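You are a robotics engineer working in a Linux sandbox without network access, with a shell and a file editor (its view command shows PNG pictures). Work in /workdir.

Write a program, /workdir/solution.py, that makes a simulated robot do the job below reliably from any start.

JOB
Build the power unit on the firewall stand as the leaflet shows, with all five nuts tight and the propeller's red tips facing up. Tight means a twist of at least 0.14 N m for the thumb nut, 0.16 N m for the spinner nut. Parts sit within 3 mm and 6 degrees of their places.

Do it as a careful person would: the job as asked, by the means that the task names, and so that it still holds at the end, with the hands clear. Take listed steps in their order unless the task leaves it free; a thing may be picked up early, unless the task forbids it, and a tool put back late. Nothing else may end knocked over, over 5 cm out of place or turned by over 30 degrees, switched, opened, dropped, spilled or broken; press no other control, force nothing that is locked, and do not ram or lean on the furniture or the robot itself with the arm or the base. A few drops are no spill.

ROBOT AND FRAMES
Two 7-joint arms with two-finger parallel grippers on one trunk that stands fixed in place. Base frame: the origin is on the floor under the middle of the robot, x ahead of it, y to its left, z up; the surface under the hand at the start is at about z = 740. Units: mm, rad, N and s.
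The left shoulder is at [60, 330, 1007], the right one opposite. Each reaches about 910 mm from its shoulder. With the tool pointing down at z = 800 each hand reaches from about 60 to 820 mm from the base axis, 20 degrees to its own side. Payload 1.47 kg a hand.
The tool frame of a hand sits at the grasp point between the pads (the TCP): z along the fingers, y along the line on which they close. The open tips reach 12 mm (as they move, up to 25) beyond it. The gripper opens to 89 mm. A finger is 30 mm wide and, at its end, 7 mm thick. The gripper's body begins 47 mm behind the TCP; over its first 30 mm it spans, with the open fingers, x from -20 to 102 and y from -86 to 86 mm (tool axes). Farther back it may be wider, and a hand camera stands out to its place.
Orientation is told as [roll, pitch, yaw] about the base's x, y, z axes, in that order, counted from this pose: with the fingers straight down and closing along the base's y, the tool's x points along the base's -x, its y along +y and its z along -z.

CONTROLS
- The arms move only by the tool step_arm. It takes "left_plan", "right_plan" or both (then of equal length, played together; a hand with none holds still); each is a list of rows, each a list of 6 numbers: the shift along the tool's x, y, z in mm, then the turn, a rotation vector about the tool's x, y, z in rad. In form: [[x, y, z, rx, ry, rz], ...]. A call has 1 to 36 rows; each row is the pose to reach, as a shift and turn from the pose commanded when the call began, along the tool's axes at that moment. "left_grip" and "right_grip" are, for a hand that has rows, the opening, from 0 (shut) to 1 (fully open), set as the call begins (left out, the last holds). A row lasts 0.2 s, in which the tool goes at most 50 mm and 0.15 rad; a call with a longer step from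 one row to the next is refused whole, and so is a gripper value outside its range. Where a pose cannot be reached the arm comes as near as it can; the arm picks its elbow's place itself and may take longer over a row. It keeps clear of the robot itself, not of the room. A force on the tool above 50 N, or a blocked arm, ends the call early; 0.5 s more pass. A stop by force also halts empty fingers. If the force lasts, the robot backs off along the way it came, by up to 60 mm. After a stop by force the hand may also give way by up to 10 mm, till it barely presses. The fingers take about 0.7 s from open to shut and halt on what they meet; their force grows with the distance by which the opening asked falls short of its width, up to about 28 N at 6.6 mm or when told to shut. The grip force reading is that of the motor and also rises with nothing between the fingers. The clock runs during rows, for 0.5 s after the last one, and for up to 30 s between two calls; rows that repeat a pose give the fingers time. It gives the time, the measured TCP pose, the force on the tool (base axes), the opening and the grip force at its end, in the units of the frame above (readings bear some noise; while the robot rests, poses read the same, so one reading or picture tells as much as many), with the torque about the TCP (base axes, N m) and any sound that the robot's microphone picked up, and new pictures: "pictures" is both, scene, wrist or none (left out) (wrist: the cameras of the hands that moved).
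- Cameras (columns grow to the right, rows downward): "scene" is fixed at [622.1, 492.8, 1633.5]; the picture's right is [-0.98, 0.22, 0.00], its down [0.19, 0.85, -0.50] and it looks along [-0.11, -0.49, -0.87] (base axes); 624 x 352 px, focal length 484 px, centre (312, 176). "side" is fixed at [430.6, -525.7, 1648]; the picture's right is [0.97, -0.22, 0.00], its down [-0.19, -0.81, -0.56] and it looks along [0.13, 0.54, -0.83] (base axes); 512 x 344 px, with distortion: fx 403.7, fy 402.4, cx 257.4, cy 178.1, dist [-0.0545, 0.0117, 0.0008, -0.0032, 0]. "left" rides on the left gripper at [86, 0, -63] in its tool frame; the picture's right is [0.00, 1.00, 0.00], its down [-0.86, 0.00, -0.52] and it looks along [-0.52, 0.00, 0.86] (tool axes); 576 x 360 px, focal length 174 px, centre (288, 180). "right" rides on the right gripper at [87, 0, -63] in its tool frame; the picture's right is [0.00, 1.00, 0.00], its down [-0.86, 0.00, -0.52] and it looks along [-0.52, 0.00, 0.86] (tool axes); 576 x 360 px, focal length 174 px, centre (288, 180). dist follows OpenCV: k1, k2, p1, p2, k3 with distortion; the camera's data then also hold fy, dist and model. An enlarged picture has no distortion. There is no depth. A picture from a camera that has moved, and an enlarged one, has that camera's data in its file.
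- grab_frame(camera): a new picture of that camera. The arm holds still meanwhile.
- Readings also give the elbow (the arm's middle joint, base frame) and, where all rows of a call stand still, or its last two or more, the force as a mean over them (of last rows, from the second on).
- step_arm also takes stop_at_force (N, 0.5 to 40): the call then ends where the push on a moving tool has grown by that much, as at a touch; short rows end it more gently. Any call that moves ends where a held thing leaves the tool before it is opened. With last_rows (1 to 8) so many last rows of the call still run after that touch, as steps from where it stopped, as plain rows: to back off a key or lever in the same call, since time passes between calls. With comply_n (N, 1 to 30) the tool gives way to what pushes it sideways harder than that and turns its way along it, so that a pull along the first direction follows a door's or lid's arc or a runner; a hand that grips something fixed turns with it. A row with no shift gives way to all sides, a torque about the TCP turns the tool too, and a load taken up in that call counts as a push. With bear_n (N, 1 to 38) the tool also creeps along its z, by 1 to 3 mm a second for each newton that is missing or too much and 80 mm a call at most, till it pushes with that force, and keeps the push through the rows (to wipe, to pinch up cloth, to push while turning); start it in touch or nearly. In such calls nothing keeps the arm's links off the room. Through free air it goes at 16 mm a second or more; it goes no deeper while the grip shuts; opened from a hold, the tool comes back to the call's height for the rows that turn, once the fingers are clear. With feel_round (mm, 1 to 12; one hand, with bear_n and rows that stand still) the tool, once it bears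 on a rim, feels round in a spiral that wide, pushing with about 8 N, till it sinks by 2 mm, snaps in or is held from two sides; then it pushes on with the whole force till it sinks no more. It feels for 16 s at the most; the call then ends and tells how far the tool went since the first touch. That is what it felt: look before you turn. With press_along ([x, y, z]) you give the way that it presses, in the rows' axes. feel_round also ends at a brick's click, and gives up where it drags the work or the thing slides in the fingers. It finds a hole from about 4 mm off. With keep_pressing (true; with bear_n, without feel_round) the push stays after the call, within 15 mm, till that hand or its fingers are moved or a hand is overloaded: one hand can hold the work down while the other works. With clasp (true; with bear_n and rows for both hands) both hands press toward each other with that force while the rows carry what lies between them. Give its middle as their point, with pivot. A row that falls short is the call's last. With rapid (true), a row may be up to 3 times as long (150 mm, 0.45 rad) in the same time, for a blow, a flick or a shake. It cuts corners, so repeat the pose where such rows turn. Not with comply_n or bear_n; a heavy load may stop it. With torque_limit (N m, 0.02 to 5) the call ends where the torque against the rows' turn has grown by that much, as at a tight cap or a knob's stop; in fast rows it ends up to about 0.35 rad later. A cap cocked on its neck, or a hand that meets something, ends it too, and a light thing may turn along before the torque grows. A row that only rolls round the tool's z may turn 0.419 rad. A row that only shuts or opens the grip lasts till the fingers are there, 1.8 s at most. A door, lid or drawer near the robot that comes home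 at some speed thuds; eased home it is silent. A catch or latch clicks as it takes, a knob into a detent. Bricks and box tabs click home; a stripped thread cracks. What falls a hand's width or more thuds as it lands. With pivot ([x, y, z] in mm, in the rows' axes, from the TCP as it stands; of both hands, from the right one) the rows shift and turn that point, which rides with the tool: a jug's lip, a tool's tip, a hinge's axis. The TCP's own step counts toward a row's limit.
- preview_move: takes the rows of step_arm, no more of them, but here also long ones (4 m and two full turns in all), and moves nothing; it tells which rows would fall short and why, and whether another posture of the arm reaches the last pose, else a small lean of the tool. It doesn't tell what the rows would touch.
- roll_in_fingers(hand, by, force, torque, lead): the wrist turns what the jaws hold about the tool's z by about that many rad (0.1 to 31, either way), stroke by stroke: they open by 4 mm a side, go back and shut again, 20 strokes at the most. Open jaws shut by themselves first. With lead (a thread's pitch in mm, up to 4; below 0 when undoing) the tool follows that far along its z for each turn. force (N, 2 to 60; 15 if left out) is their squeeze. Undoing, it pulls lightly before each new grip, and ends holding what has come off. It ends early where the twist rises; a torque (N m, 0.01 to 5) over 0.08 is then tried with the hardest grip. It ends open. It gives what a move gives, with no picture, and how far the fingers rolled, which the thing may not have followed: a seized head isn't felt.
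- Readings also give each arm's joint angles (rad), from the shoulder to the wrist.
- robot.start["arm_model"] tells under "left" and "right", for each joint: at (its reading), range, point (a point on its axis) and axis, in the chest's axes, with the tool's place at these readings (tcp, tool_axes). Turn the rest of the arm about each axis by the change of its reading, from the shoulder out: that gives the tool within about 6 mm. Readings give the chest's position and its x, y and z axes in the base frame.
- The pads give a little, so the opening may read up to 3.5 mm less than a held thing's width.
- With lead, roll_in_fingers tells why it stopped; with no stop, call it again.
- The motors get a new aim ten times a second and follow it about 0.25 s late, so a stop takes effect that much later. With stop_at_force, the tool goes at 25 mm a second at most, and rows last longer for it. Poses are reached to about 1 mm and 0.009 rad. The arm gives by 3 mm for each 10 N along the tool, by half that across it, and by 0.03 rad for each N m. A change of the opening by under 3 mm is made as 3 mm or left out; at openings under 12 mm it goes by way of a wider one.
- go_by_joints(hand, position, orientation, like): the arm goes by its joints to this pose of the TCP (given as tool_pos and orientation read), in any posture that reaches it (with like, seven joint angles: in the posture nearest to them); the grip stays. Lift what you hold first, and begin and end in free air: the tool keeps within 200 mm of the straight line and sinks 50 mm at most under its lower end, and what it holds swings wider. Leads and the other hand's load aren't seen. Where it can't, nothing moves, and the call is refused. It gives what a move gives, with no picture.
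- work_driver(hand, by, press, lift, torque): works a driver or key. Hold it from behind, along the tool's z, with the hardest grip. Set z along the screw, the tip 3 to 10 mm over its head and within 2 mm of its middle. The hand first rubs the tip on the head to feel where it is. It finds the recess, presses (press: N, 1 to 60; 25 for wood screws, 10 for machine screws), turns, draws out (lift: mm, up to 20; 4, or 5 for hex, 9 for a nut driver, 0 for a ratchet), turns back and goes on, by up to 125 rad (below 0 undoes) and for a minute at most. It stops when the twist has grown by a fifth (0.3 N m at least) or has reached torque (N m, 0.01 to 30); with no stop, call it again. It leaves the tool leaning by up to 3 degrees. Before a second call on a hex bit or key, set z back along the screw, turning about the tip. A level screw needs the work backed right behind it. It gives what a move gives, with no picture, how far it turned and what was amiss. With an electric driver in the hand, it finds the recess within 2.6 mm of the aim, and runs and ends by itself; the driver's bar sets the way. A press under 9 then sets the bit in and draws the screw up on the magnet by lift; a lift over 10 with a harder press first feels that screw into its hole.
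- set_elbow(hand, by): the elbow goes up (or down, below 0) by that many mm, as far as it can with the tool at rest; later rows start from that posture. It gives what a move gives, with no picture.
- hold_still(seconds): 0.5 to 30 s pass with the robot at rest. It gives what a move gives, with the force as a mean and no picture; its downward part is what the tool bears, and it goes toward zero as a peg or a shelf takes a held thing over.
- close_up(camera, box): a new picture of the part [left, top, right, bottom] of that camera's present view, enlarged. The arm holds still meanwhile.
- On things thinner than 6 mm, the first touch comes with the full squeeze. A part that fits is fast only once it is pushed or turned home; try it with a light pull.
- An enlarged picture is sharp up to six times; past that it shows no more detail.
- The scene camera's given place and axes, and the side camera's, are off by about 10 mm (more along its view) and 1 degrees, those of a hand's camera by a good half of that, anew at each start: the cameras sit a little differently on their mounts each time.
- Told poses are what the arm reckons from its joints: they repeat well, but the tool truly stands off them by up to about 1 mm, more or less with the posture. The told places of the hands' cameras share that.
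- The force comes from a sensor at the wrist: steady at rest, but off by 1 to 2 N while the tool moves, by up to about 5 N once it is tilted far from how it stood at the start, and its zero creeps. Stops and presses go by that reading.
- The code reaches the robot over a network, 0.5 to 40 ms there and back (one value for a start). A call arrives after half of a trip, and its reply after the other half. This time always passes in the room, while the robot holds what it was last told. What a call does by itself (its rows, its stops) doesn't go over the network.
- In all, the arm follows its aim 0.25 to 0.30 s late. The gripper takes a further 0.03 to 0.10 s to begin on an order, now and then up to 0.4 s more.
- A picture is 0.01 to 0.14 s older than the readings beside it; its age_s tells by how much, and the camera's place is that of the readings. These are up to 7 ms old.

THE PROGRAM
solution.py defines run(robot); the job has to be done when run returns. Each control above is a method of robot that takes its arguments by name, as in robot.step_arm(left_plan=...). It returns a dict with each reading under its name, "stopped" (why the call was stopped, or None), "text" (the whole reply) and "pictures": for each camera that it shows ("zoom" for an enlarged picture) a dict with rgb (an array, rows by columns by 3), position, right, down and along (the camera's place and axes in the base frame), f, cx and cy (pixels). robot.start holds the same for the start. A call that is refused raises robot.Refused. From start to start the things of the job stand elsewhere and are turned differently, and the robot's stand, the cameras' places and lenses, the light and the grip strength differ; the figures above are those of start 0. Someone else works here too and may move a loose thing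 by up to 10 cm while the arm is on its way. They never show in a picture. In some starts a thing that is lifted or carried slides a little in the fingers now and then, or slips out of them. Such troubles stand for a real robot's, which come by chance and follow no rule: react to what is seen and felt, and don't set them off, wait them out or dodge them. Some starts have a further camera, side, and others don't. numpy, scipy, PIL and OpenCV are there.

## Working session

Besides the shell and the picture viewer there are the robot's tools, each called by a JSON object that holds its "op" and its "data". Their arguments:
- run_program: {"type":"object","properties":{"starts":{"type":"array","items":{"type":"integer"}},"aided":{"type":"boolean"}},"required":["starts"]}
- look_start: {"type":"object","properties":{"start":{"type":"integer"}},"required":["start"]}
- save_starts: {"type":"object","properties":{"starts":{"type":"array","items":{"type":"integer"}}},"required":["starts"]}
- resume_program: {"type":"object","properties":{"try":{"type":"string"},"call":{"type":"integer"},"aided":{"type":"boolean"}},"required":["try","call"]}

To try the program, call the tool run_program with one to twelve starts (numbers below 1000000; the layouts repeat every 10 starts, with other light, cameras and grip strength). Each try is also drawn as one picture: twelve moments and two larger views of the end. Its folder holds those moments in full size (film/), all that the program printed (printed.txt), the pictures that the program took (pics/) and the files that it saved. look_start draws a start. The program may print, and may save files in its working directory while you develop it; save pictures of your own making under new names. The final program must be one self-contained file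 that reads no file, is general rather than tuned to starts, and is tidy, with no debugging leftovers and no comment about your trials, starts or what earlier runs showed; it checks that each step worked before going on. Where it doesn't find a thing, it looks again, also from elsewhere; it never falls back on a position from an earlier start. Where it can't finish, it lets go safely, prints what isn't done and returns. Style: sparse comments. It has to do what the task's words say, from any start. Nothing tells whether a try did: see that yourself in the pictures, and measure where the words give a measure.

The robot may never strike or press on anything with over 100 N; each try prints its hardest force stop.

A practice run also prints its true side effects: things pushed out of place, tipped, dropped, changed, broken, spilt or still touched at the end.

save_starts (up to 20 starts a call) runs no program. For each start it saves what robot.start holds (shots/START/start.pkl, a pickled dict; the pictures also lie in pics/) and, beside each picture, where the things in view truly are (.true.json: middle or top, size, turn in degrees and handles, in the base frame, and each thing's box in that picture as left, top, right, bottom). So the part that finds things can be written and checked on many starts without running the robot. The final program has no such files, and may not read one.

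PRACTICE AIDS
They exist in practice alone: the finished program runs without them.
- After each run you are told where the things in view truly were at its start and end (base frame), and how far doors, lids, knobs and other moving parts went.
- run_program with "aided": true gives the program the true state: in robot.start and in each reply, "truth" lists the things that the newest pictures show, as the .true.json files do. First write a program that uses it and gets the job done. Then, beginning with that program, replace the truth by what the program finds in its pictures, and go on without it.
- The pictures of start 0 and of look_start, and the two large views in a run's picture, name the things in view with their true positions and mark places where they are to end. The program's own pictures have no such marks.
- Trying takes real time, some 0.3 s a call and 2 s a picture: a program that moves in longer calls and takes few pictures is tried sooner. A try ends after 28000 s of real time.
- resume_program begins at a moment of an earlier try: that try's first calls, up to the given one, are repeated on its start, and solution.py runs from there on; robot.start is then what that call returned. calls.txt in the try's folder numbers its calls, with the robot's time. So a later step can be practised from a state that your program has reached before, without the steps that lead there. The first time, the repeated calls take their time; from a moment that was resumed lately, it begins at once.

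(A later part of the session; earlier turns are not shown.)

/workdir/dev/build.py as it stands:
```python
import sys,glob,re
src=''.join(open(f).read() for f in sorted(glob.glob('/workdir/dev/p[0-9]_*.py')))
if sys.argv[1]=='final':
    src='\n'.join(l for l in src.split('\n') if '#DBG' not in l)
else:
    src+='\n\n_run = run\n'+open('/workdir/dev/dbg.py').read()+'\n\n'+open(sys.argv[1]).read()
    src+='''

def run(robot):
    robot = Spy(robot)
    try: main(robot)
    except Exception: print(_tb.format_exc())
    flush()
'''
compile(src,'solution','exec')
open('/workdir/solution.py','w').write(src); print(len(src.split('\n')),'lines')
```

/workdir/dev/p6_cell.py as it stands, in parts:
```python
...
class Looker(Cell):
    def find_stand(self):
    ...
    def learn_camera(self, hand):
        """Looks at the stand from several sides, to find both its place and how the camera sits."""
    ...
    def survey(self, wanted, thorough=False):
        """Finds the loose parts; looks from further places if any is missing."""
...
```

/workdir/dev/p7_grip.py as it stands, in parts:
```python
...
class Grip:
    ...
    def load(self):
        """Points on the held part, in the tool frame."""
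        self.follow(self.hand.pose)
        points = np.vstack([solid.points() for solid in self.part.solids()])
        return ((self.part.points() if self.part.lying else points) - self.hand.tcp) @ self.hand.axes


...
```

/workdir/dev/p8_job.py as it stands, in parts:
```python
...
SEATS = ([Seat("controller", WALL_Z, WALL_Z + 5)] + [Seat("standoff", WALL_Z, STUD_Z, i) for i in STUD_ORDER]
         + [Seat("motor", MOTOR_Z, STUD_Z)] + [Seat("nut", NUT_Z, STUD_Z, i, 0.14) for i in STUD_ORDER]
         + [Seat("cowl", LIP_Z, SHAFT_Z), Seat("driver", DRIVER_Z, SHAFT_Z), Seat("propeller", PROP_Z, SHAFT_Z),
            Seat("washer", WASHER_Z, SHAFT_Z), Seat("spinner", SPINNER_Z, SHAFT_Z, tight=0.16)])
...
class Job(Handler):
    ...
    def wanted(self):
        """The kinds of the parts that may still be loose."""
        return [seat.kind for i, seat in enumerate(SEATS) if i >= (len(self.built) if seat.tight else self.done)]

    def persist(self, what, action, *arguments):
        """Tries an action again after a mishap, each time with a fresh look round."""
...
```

{"op": "run_program", "data": {"starts": [100,101,102,103,104,105,106,107,108,109]}}

```text
start 100: the program ran to its end; ended at 1959 s after 1030 calls; force stops 0; side effects: none; picture: runs/020_start100/film.png
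truly, at the start (base frame, mm): speed controller middle [534.0, 211.0, 747.0], turned 26.0 degrees; standoff middle [447.0, -150.0, 752.0], turned 146.0 degrees; standoff middle [589.0, -212.0, 752.0], turned 147.0 degrees; standoff middle [475.0, 168.0, 752.0], turned 7.0 degrees; standoff middle [431.0, -51.0, 752.0], turned -56.0 degrees; outrunner motor middle [747.0, -180.0, 786.0], turned -107.0 degrees; round cowl middle [697.0, 182.0, 784.0], turned 29.0 degrees; propeller driver middle [740.0, -323.0, 745.0], turned 77.0 degrees; wooden propeller middle [630.0, -275.0, 768.0], turned -90.0 degrees; propeller washer middle [501.0, -96.0, 758.0], turned -90.0 degrees; thumb nut middle [443.0, -110.0, 746.0], turned 97.0 degrees; thumb nut middle [549.0, 129.0, 749.0], turned 2.0 degrees; thumb nut middle [361.0, -31.0, 746.0], turned -170.0 degrees; thumb nut middle [392.0, 131.0, 746.0], turned 23.0 degrees; spinner nut middle [623.0, -164.0, 752.0], turned 12.0 degrees; peg board middle [525.0, 0.0, 749.0], turned -90.0 degrees
truly, at the end (base frame, mm): speed controller middle [689.0, 0.0, 803.0], turned -90.0 degrees; standoff middle [648.0, -42.0, 808.0], turned 156.0 degrees; standoff middle [732.0, -43.0, 808.0], turned 158.0 degrees; standoff middle [733.0, 42.0, 808.0], turned 29.0 degrees; standoff middle [647.0, 43.0, 808.0], turned -36.0 degrees; outrunner motor middle [691.0, 0.0, 867.0], turned -90.0 degrees; round cowl middle [689.0, 1.0, 832.0], turned 9.0 degrees; propeller driver middle [690.0, 0.0, 879.0], turned 154.0 degrees; wooden propeller middle [691.0, 0.0, 890.0], turned -90.0 degrees; propeller washer middle [691.0, -1.0, 898.0], turned -89.0 degrees; thumb nut middle [732.0, 42.0, 830.0], turned 134.0 degrees; thumb nut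 middle [648.0, -42.0, 830.0], turned -32.0 degrees; thumb nut middle [732.0, -42.0, 830.0], turned 34.0 degrees; thumb nut middle [648.0, 42.0, 830.0], turned -14.0 degrees; spinner nut middle [691.0, 0.0, 919.0], turned -97.0 degrees; main wheel middle [515.0, -361.0, 771.0], turned -90.0 degrees
standoff on stud 1: it is no longer where it was seen
driver: it slipped out of the fingers
The power unit is built and all five nuts are tight.

start 101: the program ran to its end; ended at 1811 s after 908 calls; force stops 0; side effects: none; picture: runs/020_start101/film.png
truly, at the start (base frame, mm): speed controller middle [403.0, 79.0, 747.0], turned -70.0 degrees; standoff middle [410.0, -64.0, 752.0], turned 45.0 degrees; standoff middle [792.0, -113.0, 752.0], turned 156.0 degrees; standoff middle [592.0, 100.0, 752.0], turned -55.0 degrees; standoff middle [536.0, 238.0, 752.0], turned 0.0 degrees; outrunner motor middle [746.0, -227.0, 786.0], turned -180.0 degrees; round cowl middle [708.0, 149.0, 784.0], turned -86.0 degrees; propeller driver middle [587.0, 55.0, 745.0], turned -61.0 degrees; wooden propeller middle [556.0, -340.0, 768.0], turned -85.0 degrees; propeller washer middle [497.0, -183.0, 758.0], turned -88.0 degrees; thumb nut middle [533.0, -67.0, 754.0], turned 13.0 degrees; thumb nut middle [482.0, 95.0, 746.0], turned 106.0 degrees; thumb nut middle [592.0, 139.0, 746.0], turned -118.0 degrees; thumb nut middle [363.0, -61.0, 746.0], turned -25.0 degrees; spinner nut middle [426.0, -169.0, 752.0], turned -18.0 degrees; peg board middle [518.0, -86.0, 749.0], turned -88.0 degrees
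truly, at the end (base frame, mm): speed controller middle [690.0, -50.0, 803.0], turned -90.0 degrees; standoff middle [733.0, -92.0, 808.0], turned 64.0 degrees; standoff middle [648.0, -92.0, 808.0], turned 117.0 degrees; standoff middle [732.0, -7.0, 808.0], turned -65.0 degrees; standoff middle [647.0, -7.0, 808.0], turned -18.0 degrees; outrunner motor middle [690.0, -49.0, 867.0], turned 180.0 degrees; round cowl middle [689.0, -49.0, 832.0], turned -96.0 degrees; propeller driver middle [691.0, -50.0, 879.0], turned -20.0 degrees; wooden propeller middle [690.0, -50.0, 890.0], turned -90.0 degrees; propeller washer middle [690.0, -50.0, 898.0], turned -65.0 degrees; thumb nut middle [732.0, -92.0, 830.0], turned -114.0 degrees; thumb nut middle [648.0, -7.0, 830.0], turned 78.0 degrees; thumb nut middle [732.0, -7.0, 830.0], turned -135.0 degrees; thumb nut middle [648.0, -92.0, 830.0], turned -44.0 degrees; spinner nut middle [690.0, -49.0, 919.0], turned -147.0 degrees; main wheel middle [515.0, -411.0, 771.0], turned -90.0 degrees
The power unit is built and all five nuts are tight.

start 102: the program ran to its end; ended at 1855 s after 978 calls; force stops 0; side effects: none; picture: runs/020_start102/film.png
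truly, at the start (base frame, mm): speed controller middle [542.0, 259.0, 747.0], turned -164.0 degrees; standoff middle [492.0, 131.0, 752.0], turned 34.0 degrees; standoff middle [603.0, 222.0, 752.0], turned 161.0 degrees; standoff middle [446.0, 123.0, 752.0], turned 132.0 degrees; standoff middle [559.0, -177.0, 752.0], turned 143.0 degrees; outrunner motor middle [798.0, -177.0, 786.0], turned 95.0 degrees; round cowl middle [737.0, 247.0, 784.0], turned -14.0 degrees; propeller driver middle [672.0, -149.0, 745.0], turned 57.0 degrees; wooden propeller middle [598.0, -274.0, 768.0], turned -95.0 degrees; propeller washer middle [551.0, -96.0, 758.0], turned -90.0 degrees; thumb nut middle [716.0, 119.0, 746.0], turned -3.0 degrees; thumb nut middle [635.0, 65.0, 749.0], turned 101.0 degrees; thumb nut middle [455.0, -156.0, 746.0], turned -136.0 degrees; thumb nut middle [618.0, -155.0, 746.0], turned -51.0 degrees; spinner nut middle [617.0, -213.0, 752.0], turned 43.0 degrees; peg board middle [575.0, 0.0, 749.0], turned -90.0 degrees
truly, at the end (base frame, mm): speed controller middle [741.0, 1.0, 803.0], turned -90.0 degrees; standoff middle [698.0, 43.0, 808.0], turned 64.0 degrees; standoff middle [783.0, 42.0, 808.0], turned -179.0 degrees; standoff middle [698.0, -42.0, 808.0], turned 102.0 degrees; standoff middle [782.0, -42.0, 808.0], turned 102.0 degrees; outrunner motor middle [740.0, 0.0, 867.0], turned 90.0 degrees; round cowl middle [740.0, 1.0, 832.0], turned -14.0 degrees; propeller driver middle [740.0, 0.0, 879.0], turned 70.0 degrees; wooden propeller middle [740.0, 1.0, 890.0], turned -90.0 degrees; propeller washer middle [740.0, 0.0, 898.0], turned -88.0 degrees; thumb nut middle [782.0, 43.0, 830.0], turned -128.0 degrees; thumb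 nut middle [698.0, -42.0, 830.0], turned 62.0 degrees; thumb nut middle [698.0, 43.0, 830.0], turned -148.0 degrees; thumb nut middle [782.0, -42.0, 830.0], turned -3.0 degrees; spinner nut middle [740.0, 0.0, 919.0], turned -144.0 degrees; main wheel middle [565.0, -361.0, 771.0], turned -90.0 degrees
The power unit is built and all five nuts are tight.

start 103: the program ran to its end; ended at 804 s after 647 calls; force stops 0; side effects: none; picture: runs/020_start103/film.png
truly, at the start (base frame, mm): speed controller middle [440.0, 121.0, 747.0], turned 79.0 degrees; standoff middle [633.0, -186.0, 752.0], turned 7.0 degrees; standoff middle [795.0, 99.0, 752.0], turned 48.0 degrees; standoff middle [576.0, -183.0, 752.0], turned 22.0 degrees; standoff middle [413.0, -77.0, 752.0], turned -146.0 degrees; outrunner motor middle [720.0, -225.0, 786.0], turned -90.0 degrees; round cowl middle [683.0, 168.0, 784.0], turned -7.0 degrees; propeller driver middle [807.0, -122.0, 745.0], turned 101.0 degrees; wooden propeller middle [631.0, -339.0, 768.0], turned -88.0 degrees; propeller washer middle [501.0, -146.0, 758.0], turned -90.0 degrees; thumb nut middle [541.0, -233.0, 746.0], turned -146.0 degrees; thumb nut middle [585.0, 13.0, 746.0], turned -150.0 degrees; thumb nut middle [587.0, -77.0, 746.0], turned 16.0 degrees; thumb nut middle [462.0, 231.0, 746.0], turned -129.0 degrees; spinner nut middle [449.0, -226.0, 752.0], turned 150.0 degrees; peg board middle [525.0, -50.0, 749.0], turned -90.0 degrees
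truly, at the end (base frame, mm): speed controller middle [691.0, -49.0, 803.0], turned -90.0 degrees; standoff middle [733.0, -8.0, 808.0], turned 17.0 degrees; standoff middle [821.0, 111.0, 746.0], turned 136.0 degrees; standoff middle [732.0, -93.0, 808.0], turned -32.0 degrees; standoff middle [647.0, -7.0, 808.0], turned -127.0 degrees; outrunner motor middle [720.0, -225.0, 786.0], turned -90.0 degrees; round cowl middle [633.0, 214.0, 784.0], turned 3.0 degrees; propeller driver middle [367.0, 22.0, 745.0], turned -37.0 degrees; wooden propeller middle [631.0, -339.0, 768.0], turned -88.0 degrees; propeller washer middle [501.0, -146.0, 758.0], turned -90.0 degrees; thumb nut middle [541.0, -233.0, 746.0], turned -146.0 degrees; thumb nut middle [585.0, 13.0, 746.0], turned -150.0 degrees; thumb nut middle [587.0, -77.0, 746.0], turned 16.0 degrees; thumb nut middle [462.0, 231.0, 746.0], turned -129.0 degrees; spinner nut middle [449.0, -225.0, 752.0], turned 148.0 degrees; main wheel middle [515.0, -411.0, 771.0], turned -90.0 degrees
making room: it slipped out of the fingers
standoff on stud 3: the fingers met something
standoff on stud 3: the fingers met something
standoff on stud 3: no hand can get to it
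standoff on stud 3: no hand can get to it
standoff on stud 3: no hand can get to it
standoff on stud 3: no hand can get to it
Stopped, as standoff on stud 3 did not work out. Not done: standoff on stud 3, motor, thumb nut on stud 1, thumb nut on stud 4, thumb nut on stud 2, thumb nut on stud 3, cowl, driver, propeller, washer, spinner nut.

start 104: the program ran to its end; ended at 1758 s after 954 calls; force stops 0; side effects: none; picture: runs/020_start104/film.png
truly, at the start (base frame, mm): speed controller middle [472.0, 192.0, 747.0], turned -89.0 degrees; standoff middle [501.0, -12.0, 760.0], turned 141.0 degrees; standoff middle [582.0, 57.0, 752.0], turned 75.0 degrees; standoff middle [756.0, 53.0, 752.0], turned 86.0 degrees; standoff middle [806.0, -132.0, 752.0], turned 67.0 degrees; outrunner motor middle [668.0, -216.0, 786.0], turned 178.0 degrees; round cowl middle [657.0, 167.0, 784.0], turned -96.0 degrees; propeller driver middle [447.0, 35.0, 745.0], turned 65.0 degrees; wooden propeller middle [555.0, -339.0, 768.0], turned -96.0 degrees; propeller washer middle [507.0, -174.0, 758.0], turned -89.0 degrees; thumb nut middle [508.0, -117.0, 754.0], turned 37.0 degrees; thumb nut middle [541.0, 227.0, 746.0], turned -176.0 degrees; thumb nut middle [419.0, -23.0, 746.0], turned 178.0 degrees; thumb nut middle [763.0, -227.0, 746.0], turned 79.0 degrees; spinner nut middle [422.0, -147.0, 752.0], turned 74.0 degrees; peg board middle [529.0, -78.0, 749.0], turned -89.0 degrees
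truly, at the end (base frame, mm): speed controller middle [691.0, -50.0, 803.0], turned -90.0 degrees; standoff middle [648.0, -92.0, 808.0], turned 122.0 degrees; standoff middle [648.0, -7.0, 808.0], turned 28.0 degrees; standoff middle [732.0, -7.0, 808.0], turned 117.0 degrees; standoff middle [732.0, -92.0, 808.0], turned 11.0 degrees; outrunner motor middle [691.0, -50.0, 867.0], turned 180.0 degrees; round cowl middle [689.0, -49.0, 832.0], turned -106.0 degrees; propeller driver middle [690.0, -49.0, 879.0], turned 64.0 degrees; wooden propeller middle [690.0, -50.0, 890.0], turned -90.0 degrees; propeller washer middle [691.0, -51.0, 898.0], turned -77.0 degrees; thumb nut middle [732.0, -92.0, 830.0], turned -32.0 degrees; thumb nut middle [648.0, -92.0, 830.0], turned 170.0 degrees; thumb nut middle [648.0, -8.0, 830.0], turned 127.0 degrees; thumb nut middle [732.0, -8.0, 830.0], turned 39.0 degrees; spinner nut middle [691.0, -50.0, 919.0], turned -159.0 degrees; main wheel middle [515.0, -411.0, 771.0], turned -90.0 degrees
spinner nut: it slipped out of the fingers
spinner nut: it slipped out of the fingers
The power unit is built and all five nuts are tight.

start 105: the program ran to its end; ended at 1832 s after 947 calls; force stops 1, the hardest at 78 N; side effects: none; picture: runs/020_start105/film.png
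truly, at the start (base frame, mm): speed controller middle [435.0, -73.0, 747.0], turned -42.0 degrees; standoff middle [420.0, -165.0, 752.0], turned -57.0 degrees; standoff middle [622.0, 201.0, 752.0], turned 7.0 degrees; standoff middle [549.0, 129.0, 752.0], turned 76.0 degrees; standoff middle [816.0, -87.0, 752.0], turned 136.0 degrees; outrunner motor middle [669.0, -219.0, 786.0], turned -100.0 degrees; round cowl middle [726.0, 134.0, 784.0], turned 89.0 degrees; propeller driver middle [441.0, 15.0, 745.0], turned -101.0 degrees; wooden propeller middle [546.0, -320.0, 768.0], turned -90.0 degrees; propeller washer middle [512.0, -155.0, 758.0], turned -89.0 degrees; thumb nut middle [372.0, 58.0, 746.0], turned -78.0 degrees; thumb nut middle [617.0, 103.0, 746.0], turned -30.0 degrees; thumb nut middle [509.0, 187.0, 746.0], turned -86.0 degrees; thumb nut middle [558.0, 195.0, 746.0], turned 23.0 degrees; spinner nut middle [556.0, -240.0, 752.0], turned -96.0 degrees; peg board middle [534.0, -58.0, 749.0], turned -89.0 degrees
truly, at the end (base frame, mm): speed controller middle [690.0, -50.0, 803.0], turned -90.0 degrees; standoff middle [647.0, -92.0, 808.0], turned -49.0 degrees; standoff middle [732.0, -93.0, 808.0], turned 7.0 degrees; standoff middle [733.0, -8.0, 808.0], turned 65.0 degrees; standoff middle [647.0, -7.0, 808.0], turned -50.0 degrees; outrunner motor middle [690.0, -49.0, 867.0], turned -90.0 degrees; round cowl middle [690.0, -49.0, 832.0], turned 79.0 degrees; propeller driver middle [690.0, -50.0, 879.0], turned -111.0 degrees; wooden propeller middle [690.0, -50.0, 890.0], turned -90.0 degrees; propeller washer middle [690.0, -50.0, 898.0], turned -111.0 degrees; thumb nut middle [648.0, -92.0, 830.0], turned -107.0 degrees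; thumb nut middle [732.0, -7.0, 830.0], turned -48.0 degrees; thumb nut middle [648.0, -7.0, 830.0], turned -126.0 degrees; thumb nut middle [732.0, -92.0, 830.0], turned -74.0 degrees; spinner nut middle [690.0, -49.0, 919.0], turned -136.0 degrees; main wheel middle [515.0, -411.0, 771.0], turned -90.0 degrees
making room: the arm was held up
The power unit is built and all five nuts are tight.

start 106: the program ran to its end; ended at 1823 s after 966 calls; force stops 0; side effects: none; picture: runs/020_start106/film.png
truly, at the start (base frame, mm): speed controller middle [574.0, 212.0, 747.0], turned 58.0 degrees; standoff middle [485.0, 68.0, 752.0], turned 161.0 degrees; standoff middle [428.0, 98.0, 752.0], turned 58.0 degrees; standoff middle [627.0, -212.0, 752.0], turned 79.0 degrees; standoff middle [654.0, 119.0, 752.0], turned -26.0 degrees; outrunner motor middle [794.0, -151.0, 786.0], turned 4.0 degrees; round cowl middle [734.0, 241.0, 784.0], turned 107.0 degrees; propeller driver middle [519.0, -158.0, 745.0], turned -7.0 degrees; wooden propeller middle [661.0, -285.0, 768.0], turned -92.0 degrees; propeller washer middle [551.0, -96.0, 758.0], turned -90.0 degrees; thumb nut middle [556.0, -49.0, 754.0], turned 36.0 degrees; thumb nut middle [495.0, -36.0, 746.0], turned 2.0 degrees; thumb nut middle [431.0, 33.0, 746.0], turned -154.0 degrees; thumb nut middle [424.0, -105.0, 746.0], turned -99.0 degrees; spinner nut middle [694.0, -191.0, 752.0], turned 19.0 degrees; peg board middle [575.0, 0.0, 749.0], turned -90.0 degrees
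truly, at the end (base frame, mm): speed controller middle [740.0, 0.0, 803.0], turned -90.0 degrees; standoff middle [698.0, 43.0, 808.0], turned -170.0 degrees; standoff middle [697.0, -42.0, 808.0], turned 40.0 degrees; standoff middle [783.0, -42.0, 808.0], turned 45.0 degrees; standoff middle [782.0, 42.0, 808.0], turned -66.0 degrees; outrunner motor middle [741.0, 0.0, 867.0], turned 0.0 degrees; round cowl middle [740.0, -1.0, 832.0], turned 107.0 degrees; propeller driver middle [741.0, 0.0, 879.0], turned 13.0 degrees; wooden propeller middle [741.0, 0.0, 890.0], turned -91.0 degrees; propeller washer middle [740.0, 0.0, 898.0], turned -88.0 degrees; thumb nut middle [782.0, 43.0, 830.0], turned 37.0 degrees; thumb nut middle [782.0, -42.0, 830.0], turned 41.0 degrees; thumb nut middle [698.0, 43.0, 830.0], turned -151.0 degrees; thumb nut middle [698.0, -42.0, 830.0], turned -166.0 degrees; spinner nut middle [741.0, 0.0, 919.0], turned 123.0 degrees; main wheel middle [565.0, -361.0, 771.0], turned -90.0 degrees
The power unit is built and all five nuts are tight.

start 107: the program ran to its end; ended at 3944 s after 2097 calls; force stops 0; side effects: none; picture: runs/020_start107/film.png
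truly, at the start (base frame, mm): speed controller middle [569.0, 127.0, 747.0], turned -171.0 degrees; standoff middle [511.0, 259.0, 752.0], turned 150.0 degrees; standoff middle [479.0, 135.0, 752.0], turned -65.0 degrees; standoff middle [423.0, 54.0, 752.0], turned -33.0 degrees; standoff middle [537.0, -51.0, 760.0], turned 27.0 degrees; outrunner motor middle [720.0, -215.0, 786.0], turned -27.0 degrees; round cowl middle [704.0, 217.0, 784.0], turned 90.0 degrees; propeller driver middle [714.0, 102.0, 745.0], turned 113.0 degrees; wooden propeller middle [632.0, -324.0, 768.0], turned -89.0 degrees; propeller washer middle [501.0, -128.0, 758.0], turned -93.0 degrees; thumb nut middle [589.0, 206.0, 746.0], turned -1.0 degrees; thumb nut middle [510.0, 97.0, 749.0], turned -1.0 degrees; thumb nut middle [601.0, -210.0, 746.0], turned -22.0 degrees; thumb nut middle [372.0, -7.0, 746.0], turned -63.0 degrees; spinner nut middle [523.0, -248.0, 752.0], turned 178.0 degrees; main wheel middle [515.0, -411.0, 771.0], turned -90.0 degrees
truly, at the end (base frame, mm): speed controller middle [690.0, -50.0, 803.0], turned -90.0 degrees; standoff middle [647.0, -92.0, 808.0], turned 121.0 degrees; standoff middle [733.0, -92.0, 808.0], turned -92.0 degrees; standoff middle [647.0, -8.0, 808.0], turned -6.0 degrees; standoff middle [732.0, -7.0, 808.0], turned 15.0 degrees; outrunner motor middle [690.0, -49.0, 867.0], turned 0.0 degrees; round cowl middle [704.0, 217.0, 784.0], turned 90.0 degrees; propeller driver middle [714.0, 102.0, 745.0], turned 113.0 degrees; wooden propeller middle [632.0, -324.0, 768.0], turned -89.0 degrees; propeller washer middle [501.0, -128.0, 758.0], turned -93.0 degrees; thumb nut middle [732.0, -93.0, 830.0], turned -64.0 degrees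; thumb nut middle [510.0, 97.0, 749.0], turned -1.0 degrees; thumb nut middle [732.0, -7.0, 830.0], turned -3.0 degrees; thumb nut middle [372.0, -7.0, 746.0], turned -63.0 degrees; spinner nut middle [523.0, -248.0, 752.0], turned 178.0 degrees; main wheel middle [515.0, -411.0, 771.0], turned -90.0 degrees
standoff on stud 1: it is no longer where it was seen
thumb nut on stud 4: it slipped out of the fingers
thumb nut on stud 4: it does not get tight
thumb nut on stud 4: it does not get tight
thumb nut on stud 4: it does not get tight
thumb nut on stud 4: it does not get tight
thumb nut on stud 4: it does not get tight
Stopped, as thumb nut on stud 4 did not work out. Not done: thumb nut on stud 4, thumb nut on stud 2, thumb nut on stud 3, cowl, driver, propeller, washer, spinner nut.

start 108: the program ran to its end; ended at 1780 s after 905 calls; force stops 0; side effects: none; picture: runs/020_start108/film.png
truly, at the start (base frame, mm): speed controller middle [538.0, 129.0, 747.0], turned -14.0 degrees; standoff middle [449.0, 33.0, 752.0], turned -131.0 degrees; standoff middle [589.0, 76.0, 752.0], turned 92.0 degrees; standoff middle [521.0, 2.0, 760.0], turned -82.0 degrees; standoff middle [412.0, 108.0, 752.0], turned 40.0 degrees; outrunner motor middle [692.0, -228.0, 786.0], turned -86.0 degrees; round cowl middle [696.0, 140.0, 784.0], turned -91.0 degrees; propeller driver middle [723.0, -380.0, 745.0], turned 80.0 degrees; wooden propeller middle [636.0, -352.0, 768.0], turned -89.0 degrees; propeller washer middle [501.0, -146.0, 758.0], turned -90.0 degrees; thumb nut middle [591.0, -195.0, 746.0], turned -13.0 degrees; thumb nut middle [505.0, 223.0, 746.0], turned 101.0 degrees; thumb nut middle [427.0, -23.0, 746.0], turned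 38.0 degrees; thumb nut middle [415.0, -189.0, 746.0], turned 17.0 degrees; spinner nut middle [545.0, -252.0, 752.0], turned -77.0 degrees; peg board middle [525.0, -50.0, 749.0], turned -90.0 degrees
truly, at the end (base frame, mm): speed controller middle [691.0, -50.0, 803.0], turned -90.0 degrees; standoff middle [647.0, -7.0, 808.0], turned -132.0 degrees; standoff middle [733.0, -8.0, 808.0], turned 82.0 degrees; standoff middle [733.0, -93.0, 808.0], turned -101.0 degrees; standoff middle [648.0, -92.0, 808.0], turned 9.0 degrees; outrunner motor middle [690.0, -50.0, 867.0], turned -90.0 degrees; round cowl middle [690.0, -49.0, 832.0], turned -101.0 degrees; propeller driver middle [690.0, -49.0, 879.0], turned 44.0 degrees; wooden propeller middle [690.0, -50.0, 890.0], turned -90.0 degrees; propeller washer middle [690.0, -50.0, 898.0], turned -91.0 degrees; thumb nut middle [732.0, -8.0, 830.0], turned 1.0 degrees; thumb nut middle [648.0, -8.0, 830.0], turned 53.0 degrees; thumb nut middle [732.0, -92.0, 830.0], turned -70.0 degrees; thumb nut middle [648.0, -92.0, 830.0], turned 17.0 degrees; spinner nut middle [690.0, -50.0, 919.0], turned -138.0 degrees; main wheel middle [515.0, -411.0, 771.0], turned -90.0 degrees
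The power unit is built and all five nuts are tight.

start 109: the program ran to its end; ended at 1773 s after 913 calls; force stops 0; side effects: none; picture: runs/020_start109/film.png
truly, at the start (base frame, mm): speed controller middle [520.0, 15.0, 747.0], turned 9.0 degrees; standoff middle [388.0, -254.0, 752.0], turned -168.0 degrees; standoff middle [441.0, -165.0, 752.0], turned 116.0 degrees; standoff middle [639.0, -271.0, 752.0], turned 20.0 degrees; standoff middle [611.0, -356.0, 752.0], turned -180.0 degrees; outrunner motor middle [729.0, -325.0, 786.0], turned -89.0 degrees; round cowl middle [726.0, 41.0, 784.0], turned -89.0 degrees; propeller driver middle [713.0, -484.0, 745.0], turned -46.0 degrees; wooden propeller middle [628.0, -430.0, 768.0], turned -89.0 degrees; propeller washer middle [501.0, -246.0, 758.0], turned -90.0 degrees; thumb nut middle [591.0, 91.0, 746.0], turned 164.0 degrees; thumb nut middle [475.0, 80.0, 746.0], turned 57.0 degrees; thumb nut middle [488.0, -104.0, 754.0], turned -163.0 degrees; thumb nut middle [513.0, -331.0, 746.0], turned -54.0 degrees; spinner nut middle [430.0, -338.0, 752.0], turned -84.0 degrees; peg board middle [525.0, -150.0, 749.0], turned -90.0 degrees
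truly, at the end (base frame, mm): speed controller middle [691.0, -149.0, 803.0], turned -90.0 degrees; standoff middle [648.0, -192.0, 808.0], turned -166.0 degrees; standoff middle [648.0, -107.0, 808.0], turned 106.0 degrees; standoff middle [732.0, -108.0, 808.0], turned 30.0 degrees; standoff middle [732.0, -193.0, 808.0], turned -170.0 degrees; outrunner motor middle [690.0, -150.0, 867.0], turned -90.0 degrees; round cowl middle [689.0, -150.0, 832.0], turned -99.0 degrees; propeller driver middle [691.0, -150.0, 879.0], turned 13.0 degrees; wooden propeller middle [691.0, -150.0, 890.0], turned -90.0 degrees; propeller washer middle [691.0, -150.0, 898.0], turned -90.0 degrees; thumb nut middle [732.0, -107.0, 830.0], turned 138.0 degrees; thumb nut middle [648.0, -107.0, 830.0], turned -41.0 degrees; thumb nut middle [732.0, -192.0, 830.0], turned 100.0 degrees; thumb nut middle [648.0, -192.0, 830.0], turned -42.0 degrees; spinner nut middle [690.0, -150.0, 919.0], turned -93.0 degrees; main wheel middle [515.0, -511.0, 771.0], turned -90.0 degrees
standoff on stud 2: it is no longer where it was seen
The power unit is built and all five nuts are tight.
```

```bash
cd /workdir/runs; cp ../solution.py ../dev/sol020.py; ls 020_start105 020_start105/film | head -40; sed -n 78,110p 020_start105/calls.txt | cut -c1-330
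```

```text
020_start105:
calls.txt
film
film.png
pics
printed.txt
solution.py

020_start105/film:
00_0s.png
01_49s.png
02_111s.png
03_201s.png
04_314s.png
05_434s.png
06_666s.png
07_866s.png
08_1069s.png
09_1322s.png
10_1544s.png
11_1832s.png
78 72.4 s close_up
79 72.4 s close_up
80 104.2 s go_by_joints
81 105.2 s step_arm
82 109.3 s go_by_joints
83 110.8 s step_arm
84 110.8 s close_up
85 111.8 s step_arm
86 114.6 s step_arm
87 115.3 s step_arm
88 116.3 s step_arm
89 117.9 s step_arm
90 119.0 s step_arm
91 120.9 s step_arm
92 124.5 s go_by_joints
93 125.6 s step_arm
94 126.6 s step_arm
95 128.4 s step_arm
96 129.3 s step_arm
97 130.5 s step_arm
98 132.3 s go_by_joints
99 133.8 s step_arm
100 133.9 s close_up
101 133.9 s close_up
102 133.9 s close_up
103 134.0 s close_up
104 136.3 s go_by_joints
105 138.0 s step_arm
106 138.1 s close_up
107 138.1 s close_up
108 138.1 s close_up
109 138.2 s close_up
110 139.8 s go_by_joints
```

View /workdir/runs/020_start107/film.png

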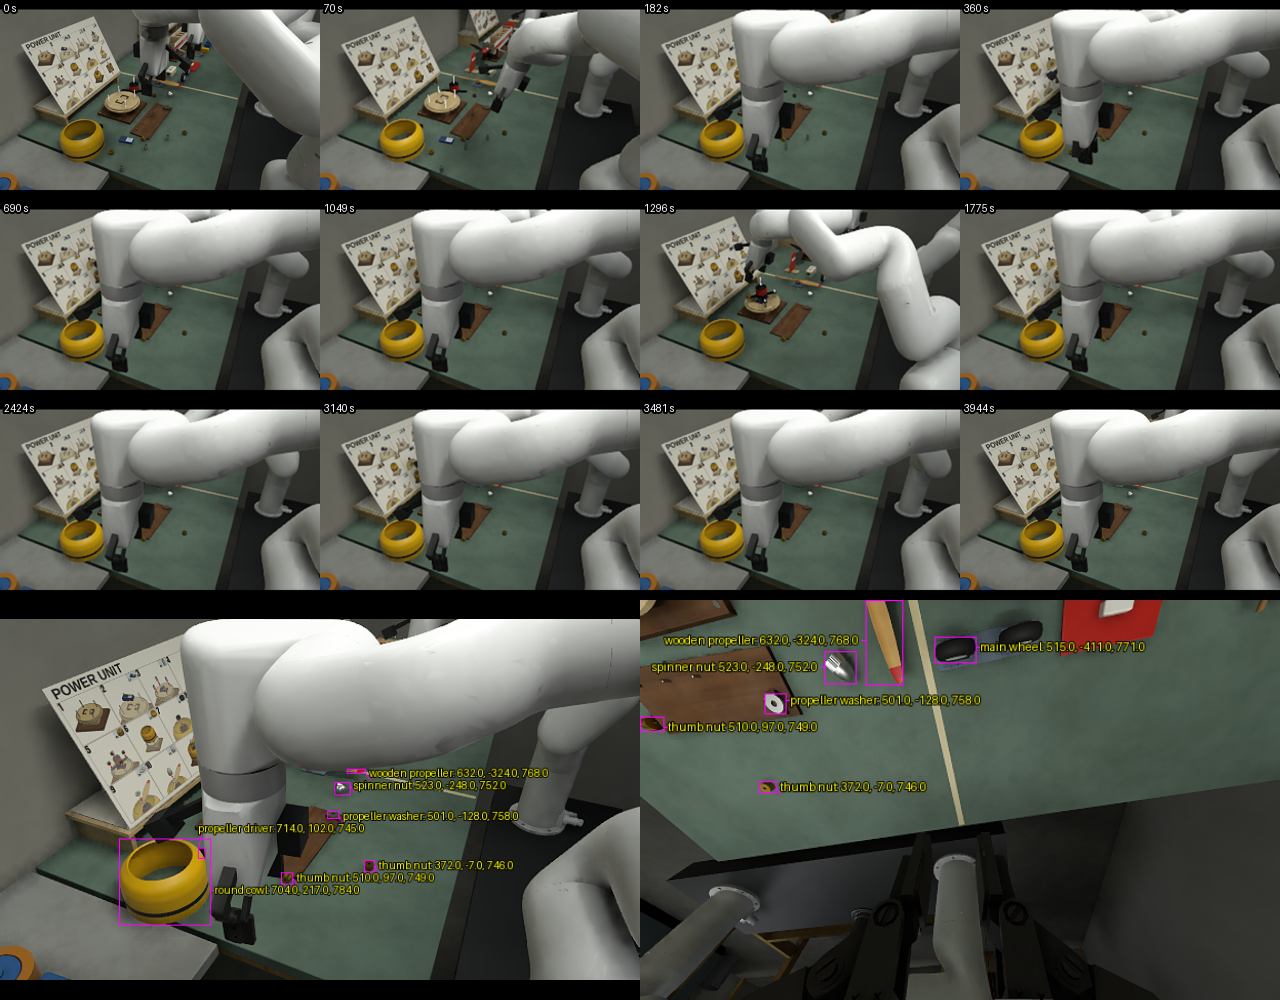

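```bash
cd /workdir/dev; cat > x6.py <<'EOF'
class Stop(Exception): pass
def main(robot):
    global print
    base = print; seen = []
    def p(*a):
        base(*a); seen.append(a[0])
        if any(k in a[0] for k in ('held up', 'not get tight', 'no hand')): raise Stop
    print = p
    job = Job(robot)
    try:
        job.find_stand()
        for hand in job.hands[::-1]: job.learn_camera(hand)
        job.survey(job.wanted())
        job.persist("making room", job.make_room)
        for seat in SEATS[:8]: job.persist(seat, job.mount, seat)
    except Stop: pass
    print = base
EOF
python3 build.py x6.py
```

```text
1855 lines
```

{"op": "run_program", "data": {"starts": [103,105,107], "aided": true}}

```text
start 103: the program ran to its end; ended at 1154 s after 715 calls; force stops 0; side effects: none; picture: runs/021_start103/film.png
truly, at the start (base frame, mm): speed controller middle [440.0, 121.0, 747.0], turned 79.0 degrees; standoff middle [633.0, -186.0, 752.0], turned 7.0 degrees; standoff middle [795.0, 99.0, 752.0], turned 48.0 degrees; standoff middle [576.0, -183.0, 752.0], turned 22.0 degrees; standoff middle [413.0, -77.0, 752.0], turned -146.0 degrees; outrunner motor middle [720.0, -225.0, 786.0], turned -90.0 degrees; round cowl middle [683.0, 168.0, 784.0], turned -7.0 degrees; propeller driver middle [807.0, -122.0, 745.0], turned 101.0 degrees; wooden propeller middle [631.0, -339.0, 768.0], turned -88.0 degrees; propeller washer middle [501.0, -146.0, 758.0], turned -90.0 degrees; thumb nut middle [541.0, -233.0, 746.0], turned -146.0 degrees; thumb nut middle [585.0, 13.0, 746.0], turned -150.0 degrees; thumb nut middle [587.0, -77.0, 746.0], turned 16.0 degrees; thumb nut middle [462.0, 231.0, 746.0], turned -129.0 degrees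; spinner nut middle [449.0, -226.0, 752.0], turned 150.0 degrees; peg board middle [525.0, -50.0, 749.0], turned -90.0 degrees
truly, at the end (base frame, mm): speed controller middle [689.0, -50.0, 803.0], turned -90.0 degrees; standoff middle [732.0, -8.0, 808.0], turned 18.0 degrees; standoff middle [648.0, -92.0, 808.0], turned 43.0 degrees; standoff middle [732.0, -93.0, 808.0], turned -29.0 degrees; standoff middle [647.0, -8.0, 808.0], turned -125.0 degrees; outrunner motor middle [690.0, -50.0, 867.0], turned -90.0 degrees; round cowl middle [684.0, 168.0, 784.0], turned -7.0 degrees; propeller driver middle [449.0, 28.0, 745.0], turned -2.0 degrees; wooden propeller middle [631.0, -339.0, 768.0], turned -88.0 degrees; propeller washer middle [501.0, -146.0, 758.0], turned -90.0 degrees; thumb nut middle [541.0, -233.0, 746.0], turned -146.0 degrees; thumb nut middle [732.0, -8.0, 830.0], turned 129.0 degrees; thumb nut middle [732.0, -92.0, 830.0], turned 90.0 degrees; thumb nut middle [462.0, 231.0, 746.0], turned -129.0 degrees; spinner nut middle [449.0, -226.0, 752.0], turned 150.0 degrees; power unit leaflet middle [915.0, -58.0, 950.0], turned -89.0 degrees
[90] making room: it slipped out of the fingers
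[155] controller: it slipped out of the fingers
[206] controller: it slipped out of the fingers

start 105: the program ran to its end; ended at 120 s after 90 calls; force stops 1, the hardest at 70 N; side effects: pu standoff3 is still touched; picture: runs/021_start105/film.png
truly, at the start (base frame, mm): speed controller middle [435.0, -73.0, 747.0], turned -42.0 degrees; standoff middle [420.0, -165.0, 752.0], turned -57.0 degrees; standoff middle [622.0, 201.0, 752.0], turned 7.0 degrees; standoff middle [549.0, 129.0, 752.0], turned 76.0 degrees; standoff middle [816.0, -87.0, 752.0], turned 136.0 degrees; outrunner motor middle [669.0, -219.0, 786.0], turned -100.0 degrees; round cowl middle [726.0, 134.0, 784.0], turned 89.0 degrees; propeller driver middle [441.0, 15.0, 745.0], turned -101.0 degrees; wooden propeller middle [546.0, -320.0, 768.0], turned -90.0 degrees; propeller washer middle [512.0, -155.0, 758.0], turned -89.0 degrees; thumb nut middle [372.0, 58.0, 746.0], turned -78.0 degrees; thumb nut middle [617.0, 103.0, 746.0], turned -30.0 degrees; thumb nut middle [509.0, 187.0, 746.0], turned -86.0 degrees; thumb nut middle [558.0, 195.0, 746.0], turned 23.0 degrees; spinner nut middle [556.0, -240.0, 752.0], turned -96.0 degrees; peg board middle [534.0, -58.0, 749.0], turned -89.0 degrees
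truly, at the end (base frame, mm): speed controller middle [435.0, -73.0, 747.0], turned -42.0 degrees; standoff middle [420.0, -165.0, 752.0], turned -57.0 degrees; standoff middle [622.0, 201.0, 752.0], turned 7.0 degrees; standoff middle [549.0, 129.0, 752.0], turned 76.0 degrees; standoff middle [806.0, -97.0, 774.0], turned 143.0 degrees; outrunner motor middle [669.0, -219.0, 786.0], turned -100.0 degrees; round cowl middle [726.0, 134.0, 784.0], turned 89.0 degrees; propeller driver middle [441.0, 15.0, 745.0], turned -101.0 degrees; wooden propeller middle [546.0, -320.0, 768.0], turned -90.0 degrees; propeller washer middle [512.0, -155.0, 758.0], turned -89.0 degrees; thumb nut middle [372.0, 58.0, 746.0], turned -78.0 degrees; thumb nut middle [617.0, 103.0, 746.0], turned -30.0 degrees; thumb nut middle [509.0, 187.0, 746.0], turned -86.0 degrees; thumb nut middle [558.0, 195.0, 746.0], turned 23.0 degrees; spinner nut middle [556.0, -240.0, 752.0], turned -96.0 degrees; power unit leaflet middle [911.0, -50.0, 950.0], turned -90.0 degrees
[90] making room: the arm was held up

start 107: the program ran to its end; ended at 823 s after 468 calls; force stops 0; side effects: none; picture: runs/021_start107/film.png
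truly, at the start (base frame, mm): speed controller middle [569.0, 127.0, 747.0], turned -171.0 degrees; standoff middle [511.0, 259.0, 752.0], turned 150.0 degrees; standoff middle [479.0, 135.0, 752.0], turned -65.0 degrees; standoff middle [423.0, 54.0, 752.0], turned -33.0 degrees; standoff middle [537.0, -51.0, 760.0], turned 27.0 degrees; outrunner motor middle [720.0, -215.0, 786.0], turned -27.0 degrees; round cowl middle [704.0, 217.0, 784.0], turned 90.0 degrees; propeller driver middle [714.0, 102.0, 745.0], turned 113.0 degrees; wooden propeller middle [632.0, -324.0, 768.0], turned -89.0 degrees; propeller washer middle [501.0, -128.0, 758.0], turned -93.0 degrees; thumb nut middle [589.0, 206.0, 746.0], turned -1.0 degrees; thumb nut middle [510.0, 97.0, 749.0], turned -1.0 degrees; thumb nut middle [601.0, -210.0, 746.0], turned -22.0 degrees; thumb nut middle [372.0, -7.0, 746.0], turned -63.0 degrees; spinner nut middle [523.0, -248.0, 752.0], turned 178.0 degrees; main wheel middle [515.0, -411.0, 771.0], turned -90.0 degrees
truly, at the end (base frame, mm): speed controller middle [690.0, -50.0, 803.0], turned -90.0 degrees; standoff middle [647.0, -92.0, 808.0], turned 122.0 degrees; standoff middle [732.0, -93.0, 808.0], turned -94.0 degrees; standoff middle [648.0, -8.0, 808.0], turned -23.0 degrees; standoff middle [733.0, -7.0, 808.0], turned 7.0 degrees; outrunner motor middle [690.0, -50.0, 867.0], turned 0.0 degrees; round cowl middle [704.0, 217.0, 784.0], turned 90.0 degrees; propeller driver middle [714.0, 102.0, 745.0], turned 113.0 degrees; wooden propeller middle [632.0, -324.0, 768.0], turned -89.0 degrees; propeller washer middle [501.0, -128.0, 758.0], turned -93.0 degrees; thumb nut middle [732.0, -92.0, 830.0], turned -76.0 degrees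; thumb nut middle [510.0, 97.0, 749.0], turned -1.0 degrees; thumb nut middle [732.0, -7.0, 830.0], turned -5.0 degrees; thumb nut middle [372.0, -7.0, 746.0], turned -63.0 degrees; spinner nut middle [523.0, -248.0, 752.0], turned 178.0 degrees; power unit leaflet middle [911.0, -50.0, 950.0], turned -90.0 degrees
```

```bash
cd /workdir/runs; cut -c1-260 021_start105/log.txt | tail -8; python3 - <<'EOF'
import pickle,numpy as np
C=pickle.load(open('/workdir/runs/021_start105/calls.pkl','rb'))
for i,c in enumerate(C[81:],82): print(i,c[0],c[1],c[2]['stopped'],c[2].get('right_tool_pos'),c[2].get('right_orientation'),c[2].get('right_force'),c[2].get('right_opening'))
EOF
echo; grep -v '  st ' 021_start107/log.txt | tail -22 | cut -c1-230;  grep '  st ' 021_start107/log.txt | tail -34 | cut -c1-200
```

```text
[41 50s] calib right 6 [690.8  -49.57   0.     0.  ] 0.88
[79 73s] survey 15 of 15 boar88(536,-58,740) rest71(547,-319,740) cont92(436,-72,740) prop86(547,-320,762) moto76(670,-218,740) cowl73(727,135,740) stan94(623,202,740) stan94(550,129,740) nut94(374,58,740) wash93(513,-154,756) nut93(509,188,740) nut93(618,104,
[79 73s] make room standoff [818.04 -86.05 740.  ]
[84 112s] seen standoff right [800.05 -96.44 778.59   0.52  -0.35] [ 0.35  0.22 -0.  ] 0.73 ERR [2.  0.4 0. ] t0
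[87 116s] shut 13.2 24.0 [ 0.1 -0.2  0.5]
[90 120s] travel: short stopped in row 2 (right hand): the force on the tool passed its limit at 70 N (the readings are from after the stop); the commanded pose is now the measured one [ 789.2  -105.1   800.6     0.48   -0.32] [461.91 125.73 803.59   3.14  -0.
[90 120s] PRINT making room: the arm was held up
[90 120s] real 232.95
82 go_by_joints {'hand': 'right', 'position': [788.3984870732751, -103.68607344017147, 903.7130812389944], 'orientation': [-8.003532462352858e-05, -0.34998752418308365, 0.5235802394953494], 'like': [0.28637656079784757, 0.8854026610964847, -0.009022830925683022, 1.0259247414865884, 0.11453313221158938, 0.8928629210545685, 2.8431062855229206]} None [788.4, -103.6, 903.0] [0.002, -0.352, 0.521] [-0.4, -0.2, 0.1] 88.8
83 step_arm {'right_plan': (4, array([ 3.0621e+01, -2.8000e-01,  8.3889e+01,  1.0000e-03,  2.0000e-03,
       -2.0000e-03])), 'right_grip': 0.24719101123595505} None [788.2, -103.6, 814.8] [0.004, -0.345, 0.522] [-0.3, 0.0, 0.2] 21.4
84 close_up {'camera': 'right', 'box': [228.77656313669797, 154.26844252021505, 342.48277147631006, 225.33482273247262]} None None None None None
85 step_arm {'stop_at_force': 10, 'right_plan': (2, array([-0.342, -0.203,  1.295,  0.003, -0.005, -0.002]))} None [789.2, -103.6, 813.6] [-0.009, -0.351, 0.525] [-0.1, -0.2, 0.2] 21.4
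86 step_arm {'stop_at_force': 6, 'right_plan': (11, array([ 1.0300e-01,  6.1800e-01,  3.7237e+01, -9.0000e-03,  1.0000e-03,
        1.0000e-03]))} None [800.5, -97.3, 778.3] [0.0, -0.354, 0.523] [-0.2, -0.1, 0.1] 21.4
87 step_arm {'right_plan': (1, array([ 0.,  0.,  0., -0., -0., -0.])), 'right_grip': 0.0} None [800.4, -97.2, 778.6] [0.0, -0.354, 0.532] [0.1, -0.2, 0.5] 13.2
88 step_arm {'right_plan': (2, array([ 2.193,  2.029, -4.009,  0.   , -0.   , -0.   ]))} None [795.7, -97.2, 780.9] [0.0, -0.354, 0.532] [-0.2, 0.1, -0.2] 13.2
89 step_arm {'right_plan': (5, array([ -0.843,   0.108, -39.244,   0.   ,  -0.   ,  -0.   ]))} None [789.5, -102.7, 797.9] [-0.006, -0.33, 0.494] [35.9, 12.1, -26.3] 13.2
90 step_arm {'right_plan': (5, array([-4.37460e+01, -7.66000e-01, -1.27713e+02, -5.00000e-03,
       -0.00000e+00,  2.00000e-03]))} stopped in row 2 (right hand): the force on the tool passed its limit at 70 N (the readings are from after the stop); the commanded pose is now the measured one [789.2, -105.1, 800.6] [-0.001, -0.321, 0.484] [3.3, -0.9, 4.1] 13.2

[168 231s]   down [0.3  0.33] [ 0.  -0.6  0.3] 0.0 False
[171 234s] sits standoff [-0.01  0.56  0.  ] 0.0 0.84 ERR [-0.4 -0.4  0. ] t0
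[175 238s] seen motor right [ 714.91 -215.04  791.15    3.14    0.2 ] [0.   0.26 0.  ] 0.64 ERR [-0.6  0.2  0. ] t0 y-0
[178 246s] shut 49.1 28.0 [-0.2 -0.4  0.3]
[183 250s] held motor [-0.05 -1.24 -0.01] 0.4 0.61 ERR [-1.   0.6  1. ] t1 y0
[186 256s]   down [0.27 0.26] [-0.3 -0.8 -2.5] 0.6 False
[189 258s] sits motor [ 0.23 -0.04 -0.  ] 0.12 0.73 ERR [-0.8 -0.   0. ] t0 y-0
[193 263s] seen nut right [ 602.06 -211.14  769.48    3.32    0.2 ] [-0.61  1.13  0.  ] 0.93 ERR [-0.4 -0.2  0. ] t0
[196 268s] shut 19.2 27.2 [-0.2 -0.8  0. ]
[201 275s] held nut [ 0.06 -0.66  0.01] 0.11 0.68 ERR [-0.3  0.3 -0.8] t1
[204 280s]   down [0.2  0.03] [-0.3 -0.5  0.3] 4.3 True
[206 282s] stroke right [732.21  -6.07 853.77  -1.85   0.28] (0.28, -9, 17, np.float64(4.413362139991271))
[319 531s] tight after 5.85 [ 0.29 -1.11 -0.  ] [732.  -7. 830.] y3
[326 544s] snug [732.  -7. 830.] y-5 
[331 551s] seen nut right [589.27 205.88 769.48   3.67   0.2 ] [-0.55  0.15  0.  ] 0.93 ERR [-1.1 -0.4  0. ] t0
[334 555s] shut 18.4 28.3 [-0.2 -0.3 -0.3]
[339 561s] held nut [ 0.21 -0.03  0.04] 0.29 0.66 ERR [ 0.3 -0.7  0.1] t1
[342 566s]   down [0.78 0.59] [-0.2 -0.5  0.6] 4.5 True
[344 568s] stroke right [735.86 -91.71 851.97  -2.94   0.1 ] (0.1, -7, 17, np.float64(4.134314435604228))
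[460 809s] tight after 6.07 [1.56 1.31 0.  ] [732. -92. 830.] y-66
[467 822s] snug [732. -92. 830.] y-76 
[468 823s] real 1432.39
[365 607s]   st 1.11 0.19 [ 1.71  1.32 -0.  ] -0.4 [ 0.28 -0.84 -0.37] -0.19 
[368 614s]   st 1.12 0.19 [-0.5  -0.38 -0.  ] -0.7 [ 0.65 -0.55 -0.07] -0.19 
[371 620s]   st 1.12 0.19 [-0.41 -0.32 -0.  ] 0.5 [ 0.19 -0.62  0.63] -0.19 
[374 626s]   st 1.12 0.19 [0.88 0.67 0.  ] -1.2 [-0.18 -0.79  0.43] -0.19 
[377 633s]   st 1.12 0.19 [-0.7  -0.53 -0.  ] 0.5 [ 0.15 -1.15  0.73] -0.19 
[380 639s]   st 1.12 0.19 [2.69 2.07 0.02] -0.7 [-0.19 -0.7   0.43] -0.18 
[383 646s]   st 1.12 0.19 [0.8  0.61 0.  ] 0.5 [-0.21 -0.37  0.43] -0.19 
[386 652s]   st 1.12 0.19 [-1.43 -1.09 -0.  ] -0.4 [ 0.03 -0.52  0.03] -0.18 
[389 659s]   st 1.12 0.19 [1.05 0.8  0.  ] -1.2 [-0.36 -0.73  0.73] -0.18 
[392 665s]   st 1.12 0.19 [ 1.66  1.27 -0.  ] 0.5 [ 0.16 -0.89  0.53] -0.18 
[395 672s]   st 1.12 0.19 [-1.78 -1.36  0.  ] -1.2 [ 0.02 -0.5   0.63] -0.18 
[398 678s]   st 1.12 0.19 [0.59 0.45 0.  ] 0.5 [-0.13 -0.59  0.53] -0.18 
[401 684s]   st 1.12 0.19 [1.91 1.47 0.  ] -0.7 [-0.28 -0.72  0.83] -0.18 
[404 692s]   st 1.12 0.19 [1.31 1.   0.01] 0.5 [ 0.37 -0.74  0.73] -0.23 
[407 699s]   st 1.12 0.19 [-1.65 -1.27 -0.  ] -0.7 [-0.44 -0.92  0.63] -0.22 
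[410 705s]   st 1.12 0.19 [-1.28 -0.98 -0.  ] 0.5 [-0.31 -0.62  0.53] -0.22 
[413 712s]   st 1.11 0.19 [1.65 1.27 0.  ] -0.4 [ 0.1  -0.94  0.73] -0.21 
[416 719s]   st 1.12 0.19 [-0.12 -0.09  0.  ] -1.2 [-0.34 -0.84  0.53] -0.21 
[419 725s]   st 1.12 0.19 [ 0.99  0.75 -0.  ] 0.5 [-0.43 -0.74  0.83] -0.21 
[422 732s]   st 1.12 0.19 [1.29 0.99 0.  ] -0.7 [-0.31 -1.1   0.63] -0.2 
[425 738s]   st 1.11 0.19 [ 2.42  1.84 -0.01] 0.5 [-0.61 -0.68  1.23] -0.2 
[428 745s]   st 1.12 0.19 [-1.47 -1.12 -0.  ] -0.7 [-0.7  -0.82  1.23] -0.2 
[431 752s]   st 1.12 0.19 [-1.5  -1.14 -0.01] 0.5 [-0.38 -1.03  0.83] -0.24 
[434 758s]   st 1.12 0.19 [0.03 0.02 0.  ] -0.4 [-0.16 -0.84  1.23] -0.24 
[437 765s]   st 1.12 0.19 [1.13 0.86 0.  ] -1.2 [-0.17 -1.14  0.83] -0.23 
[440 771s]   st 1.12 0.19 [1.1  0.84 0.01] 0.5 [-0.26 -1.31  1.43] -0.23 
[443 778s]   st 1.12 0.19 [-1.9  -1.45 -0.  ] -0.7 [-0.35 -1.18  1.63] -0.22 
[446 784s]   st 1.12 0.19 [1.92 1.46 0.01] 0.5 [-0.19 -1.36  1.33] -0.21 
[449 791s]   st 1.11 0.19 [ 1.33  1.03 -0.  ] -0.7 [ 0.05 -1.48  1.03] -0.25 
[452 798s]   st 0.91 0.19 [ 0.18  0.21 -0.  ] -1.2 [-0.14 -1.4   1.33] -0.21 stopped in row 9 (right hand): the torque grew by the amount asked; th
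[455 804s]   st 0.15 0.19 [ 0.04 -0.91 -0.01] -1.2 [ 0.19 -1.19 -0.17] -0.05 stopped in row 5 (right hand): the torque grew by the amount asked; th
[458 808s]   st 0.18 0.19 [ 0.02 -0.9   0.  ] -1.2 [ 0.18 -0.77  0.03] -0.06 stopped in row 6 (right hand): the torque grew by the amount asked; th
[462 814s]   st 0.98 0.5 [-2.54 -2.55 -0.  ] -0.4 [-0.02 -0.17  0.43] -0.21 
[465 820s]   st 0.98 0.5 [-3.58 -2.7   0.  ] -1.2 [-0.35 -1.36 -0.37] -0.23 
```

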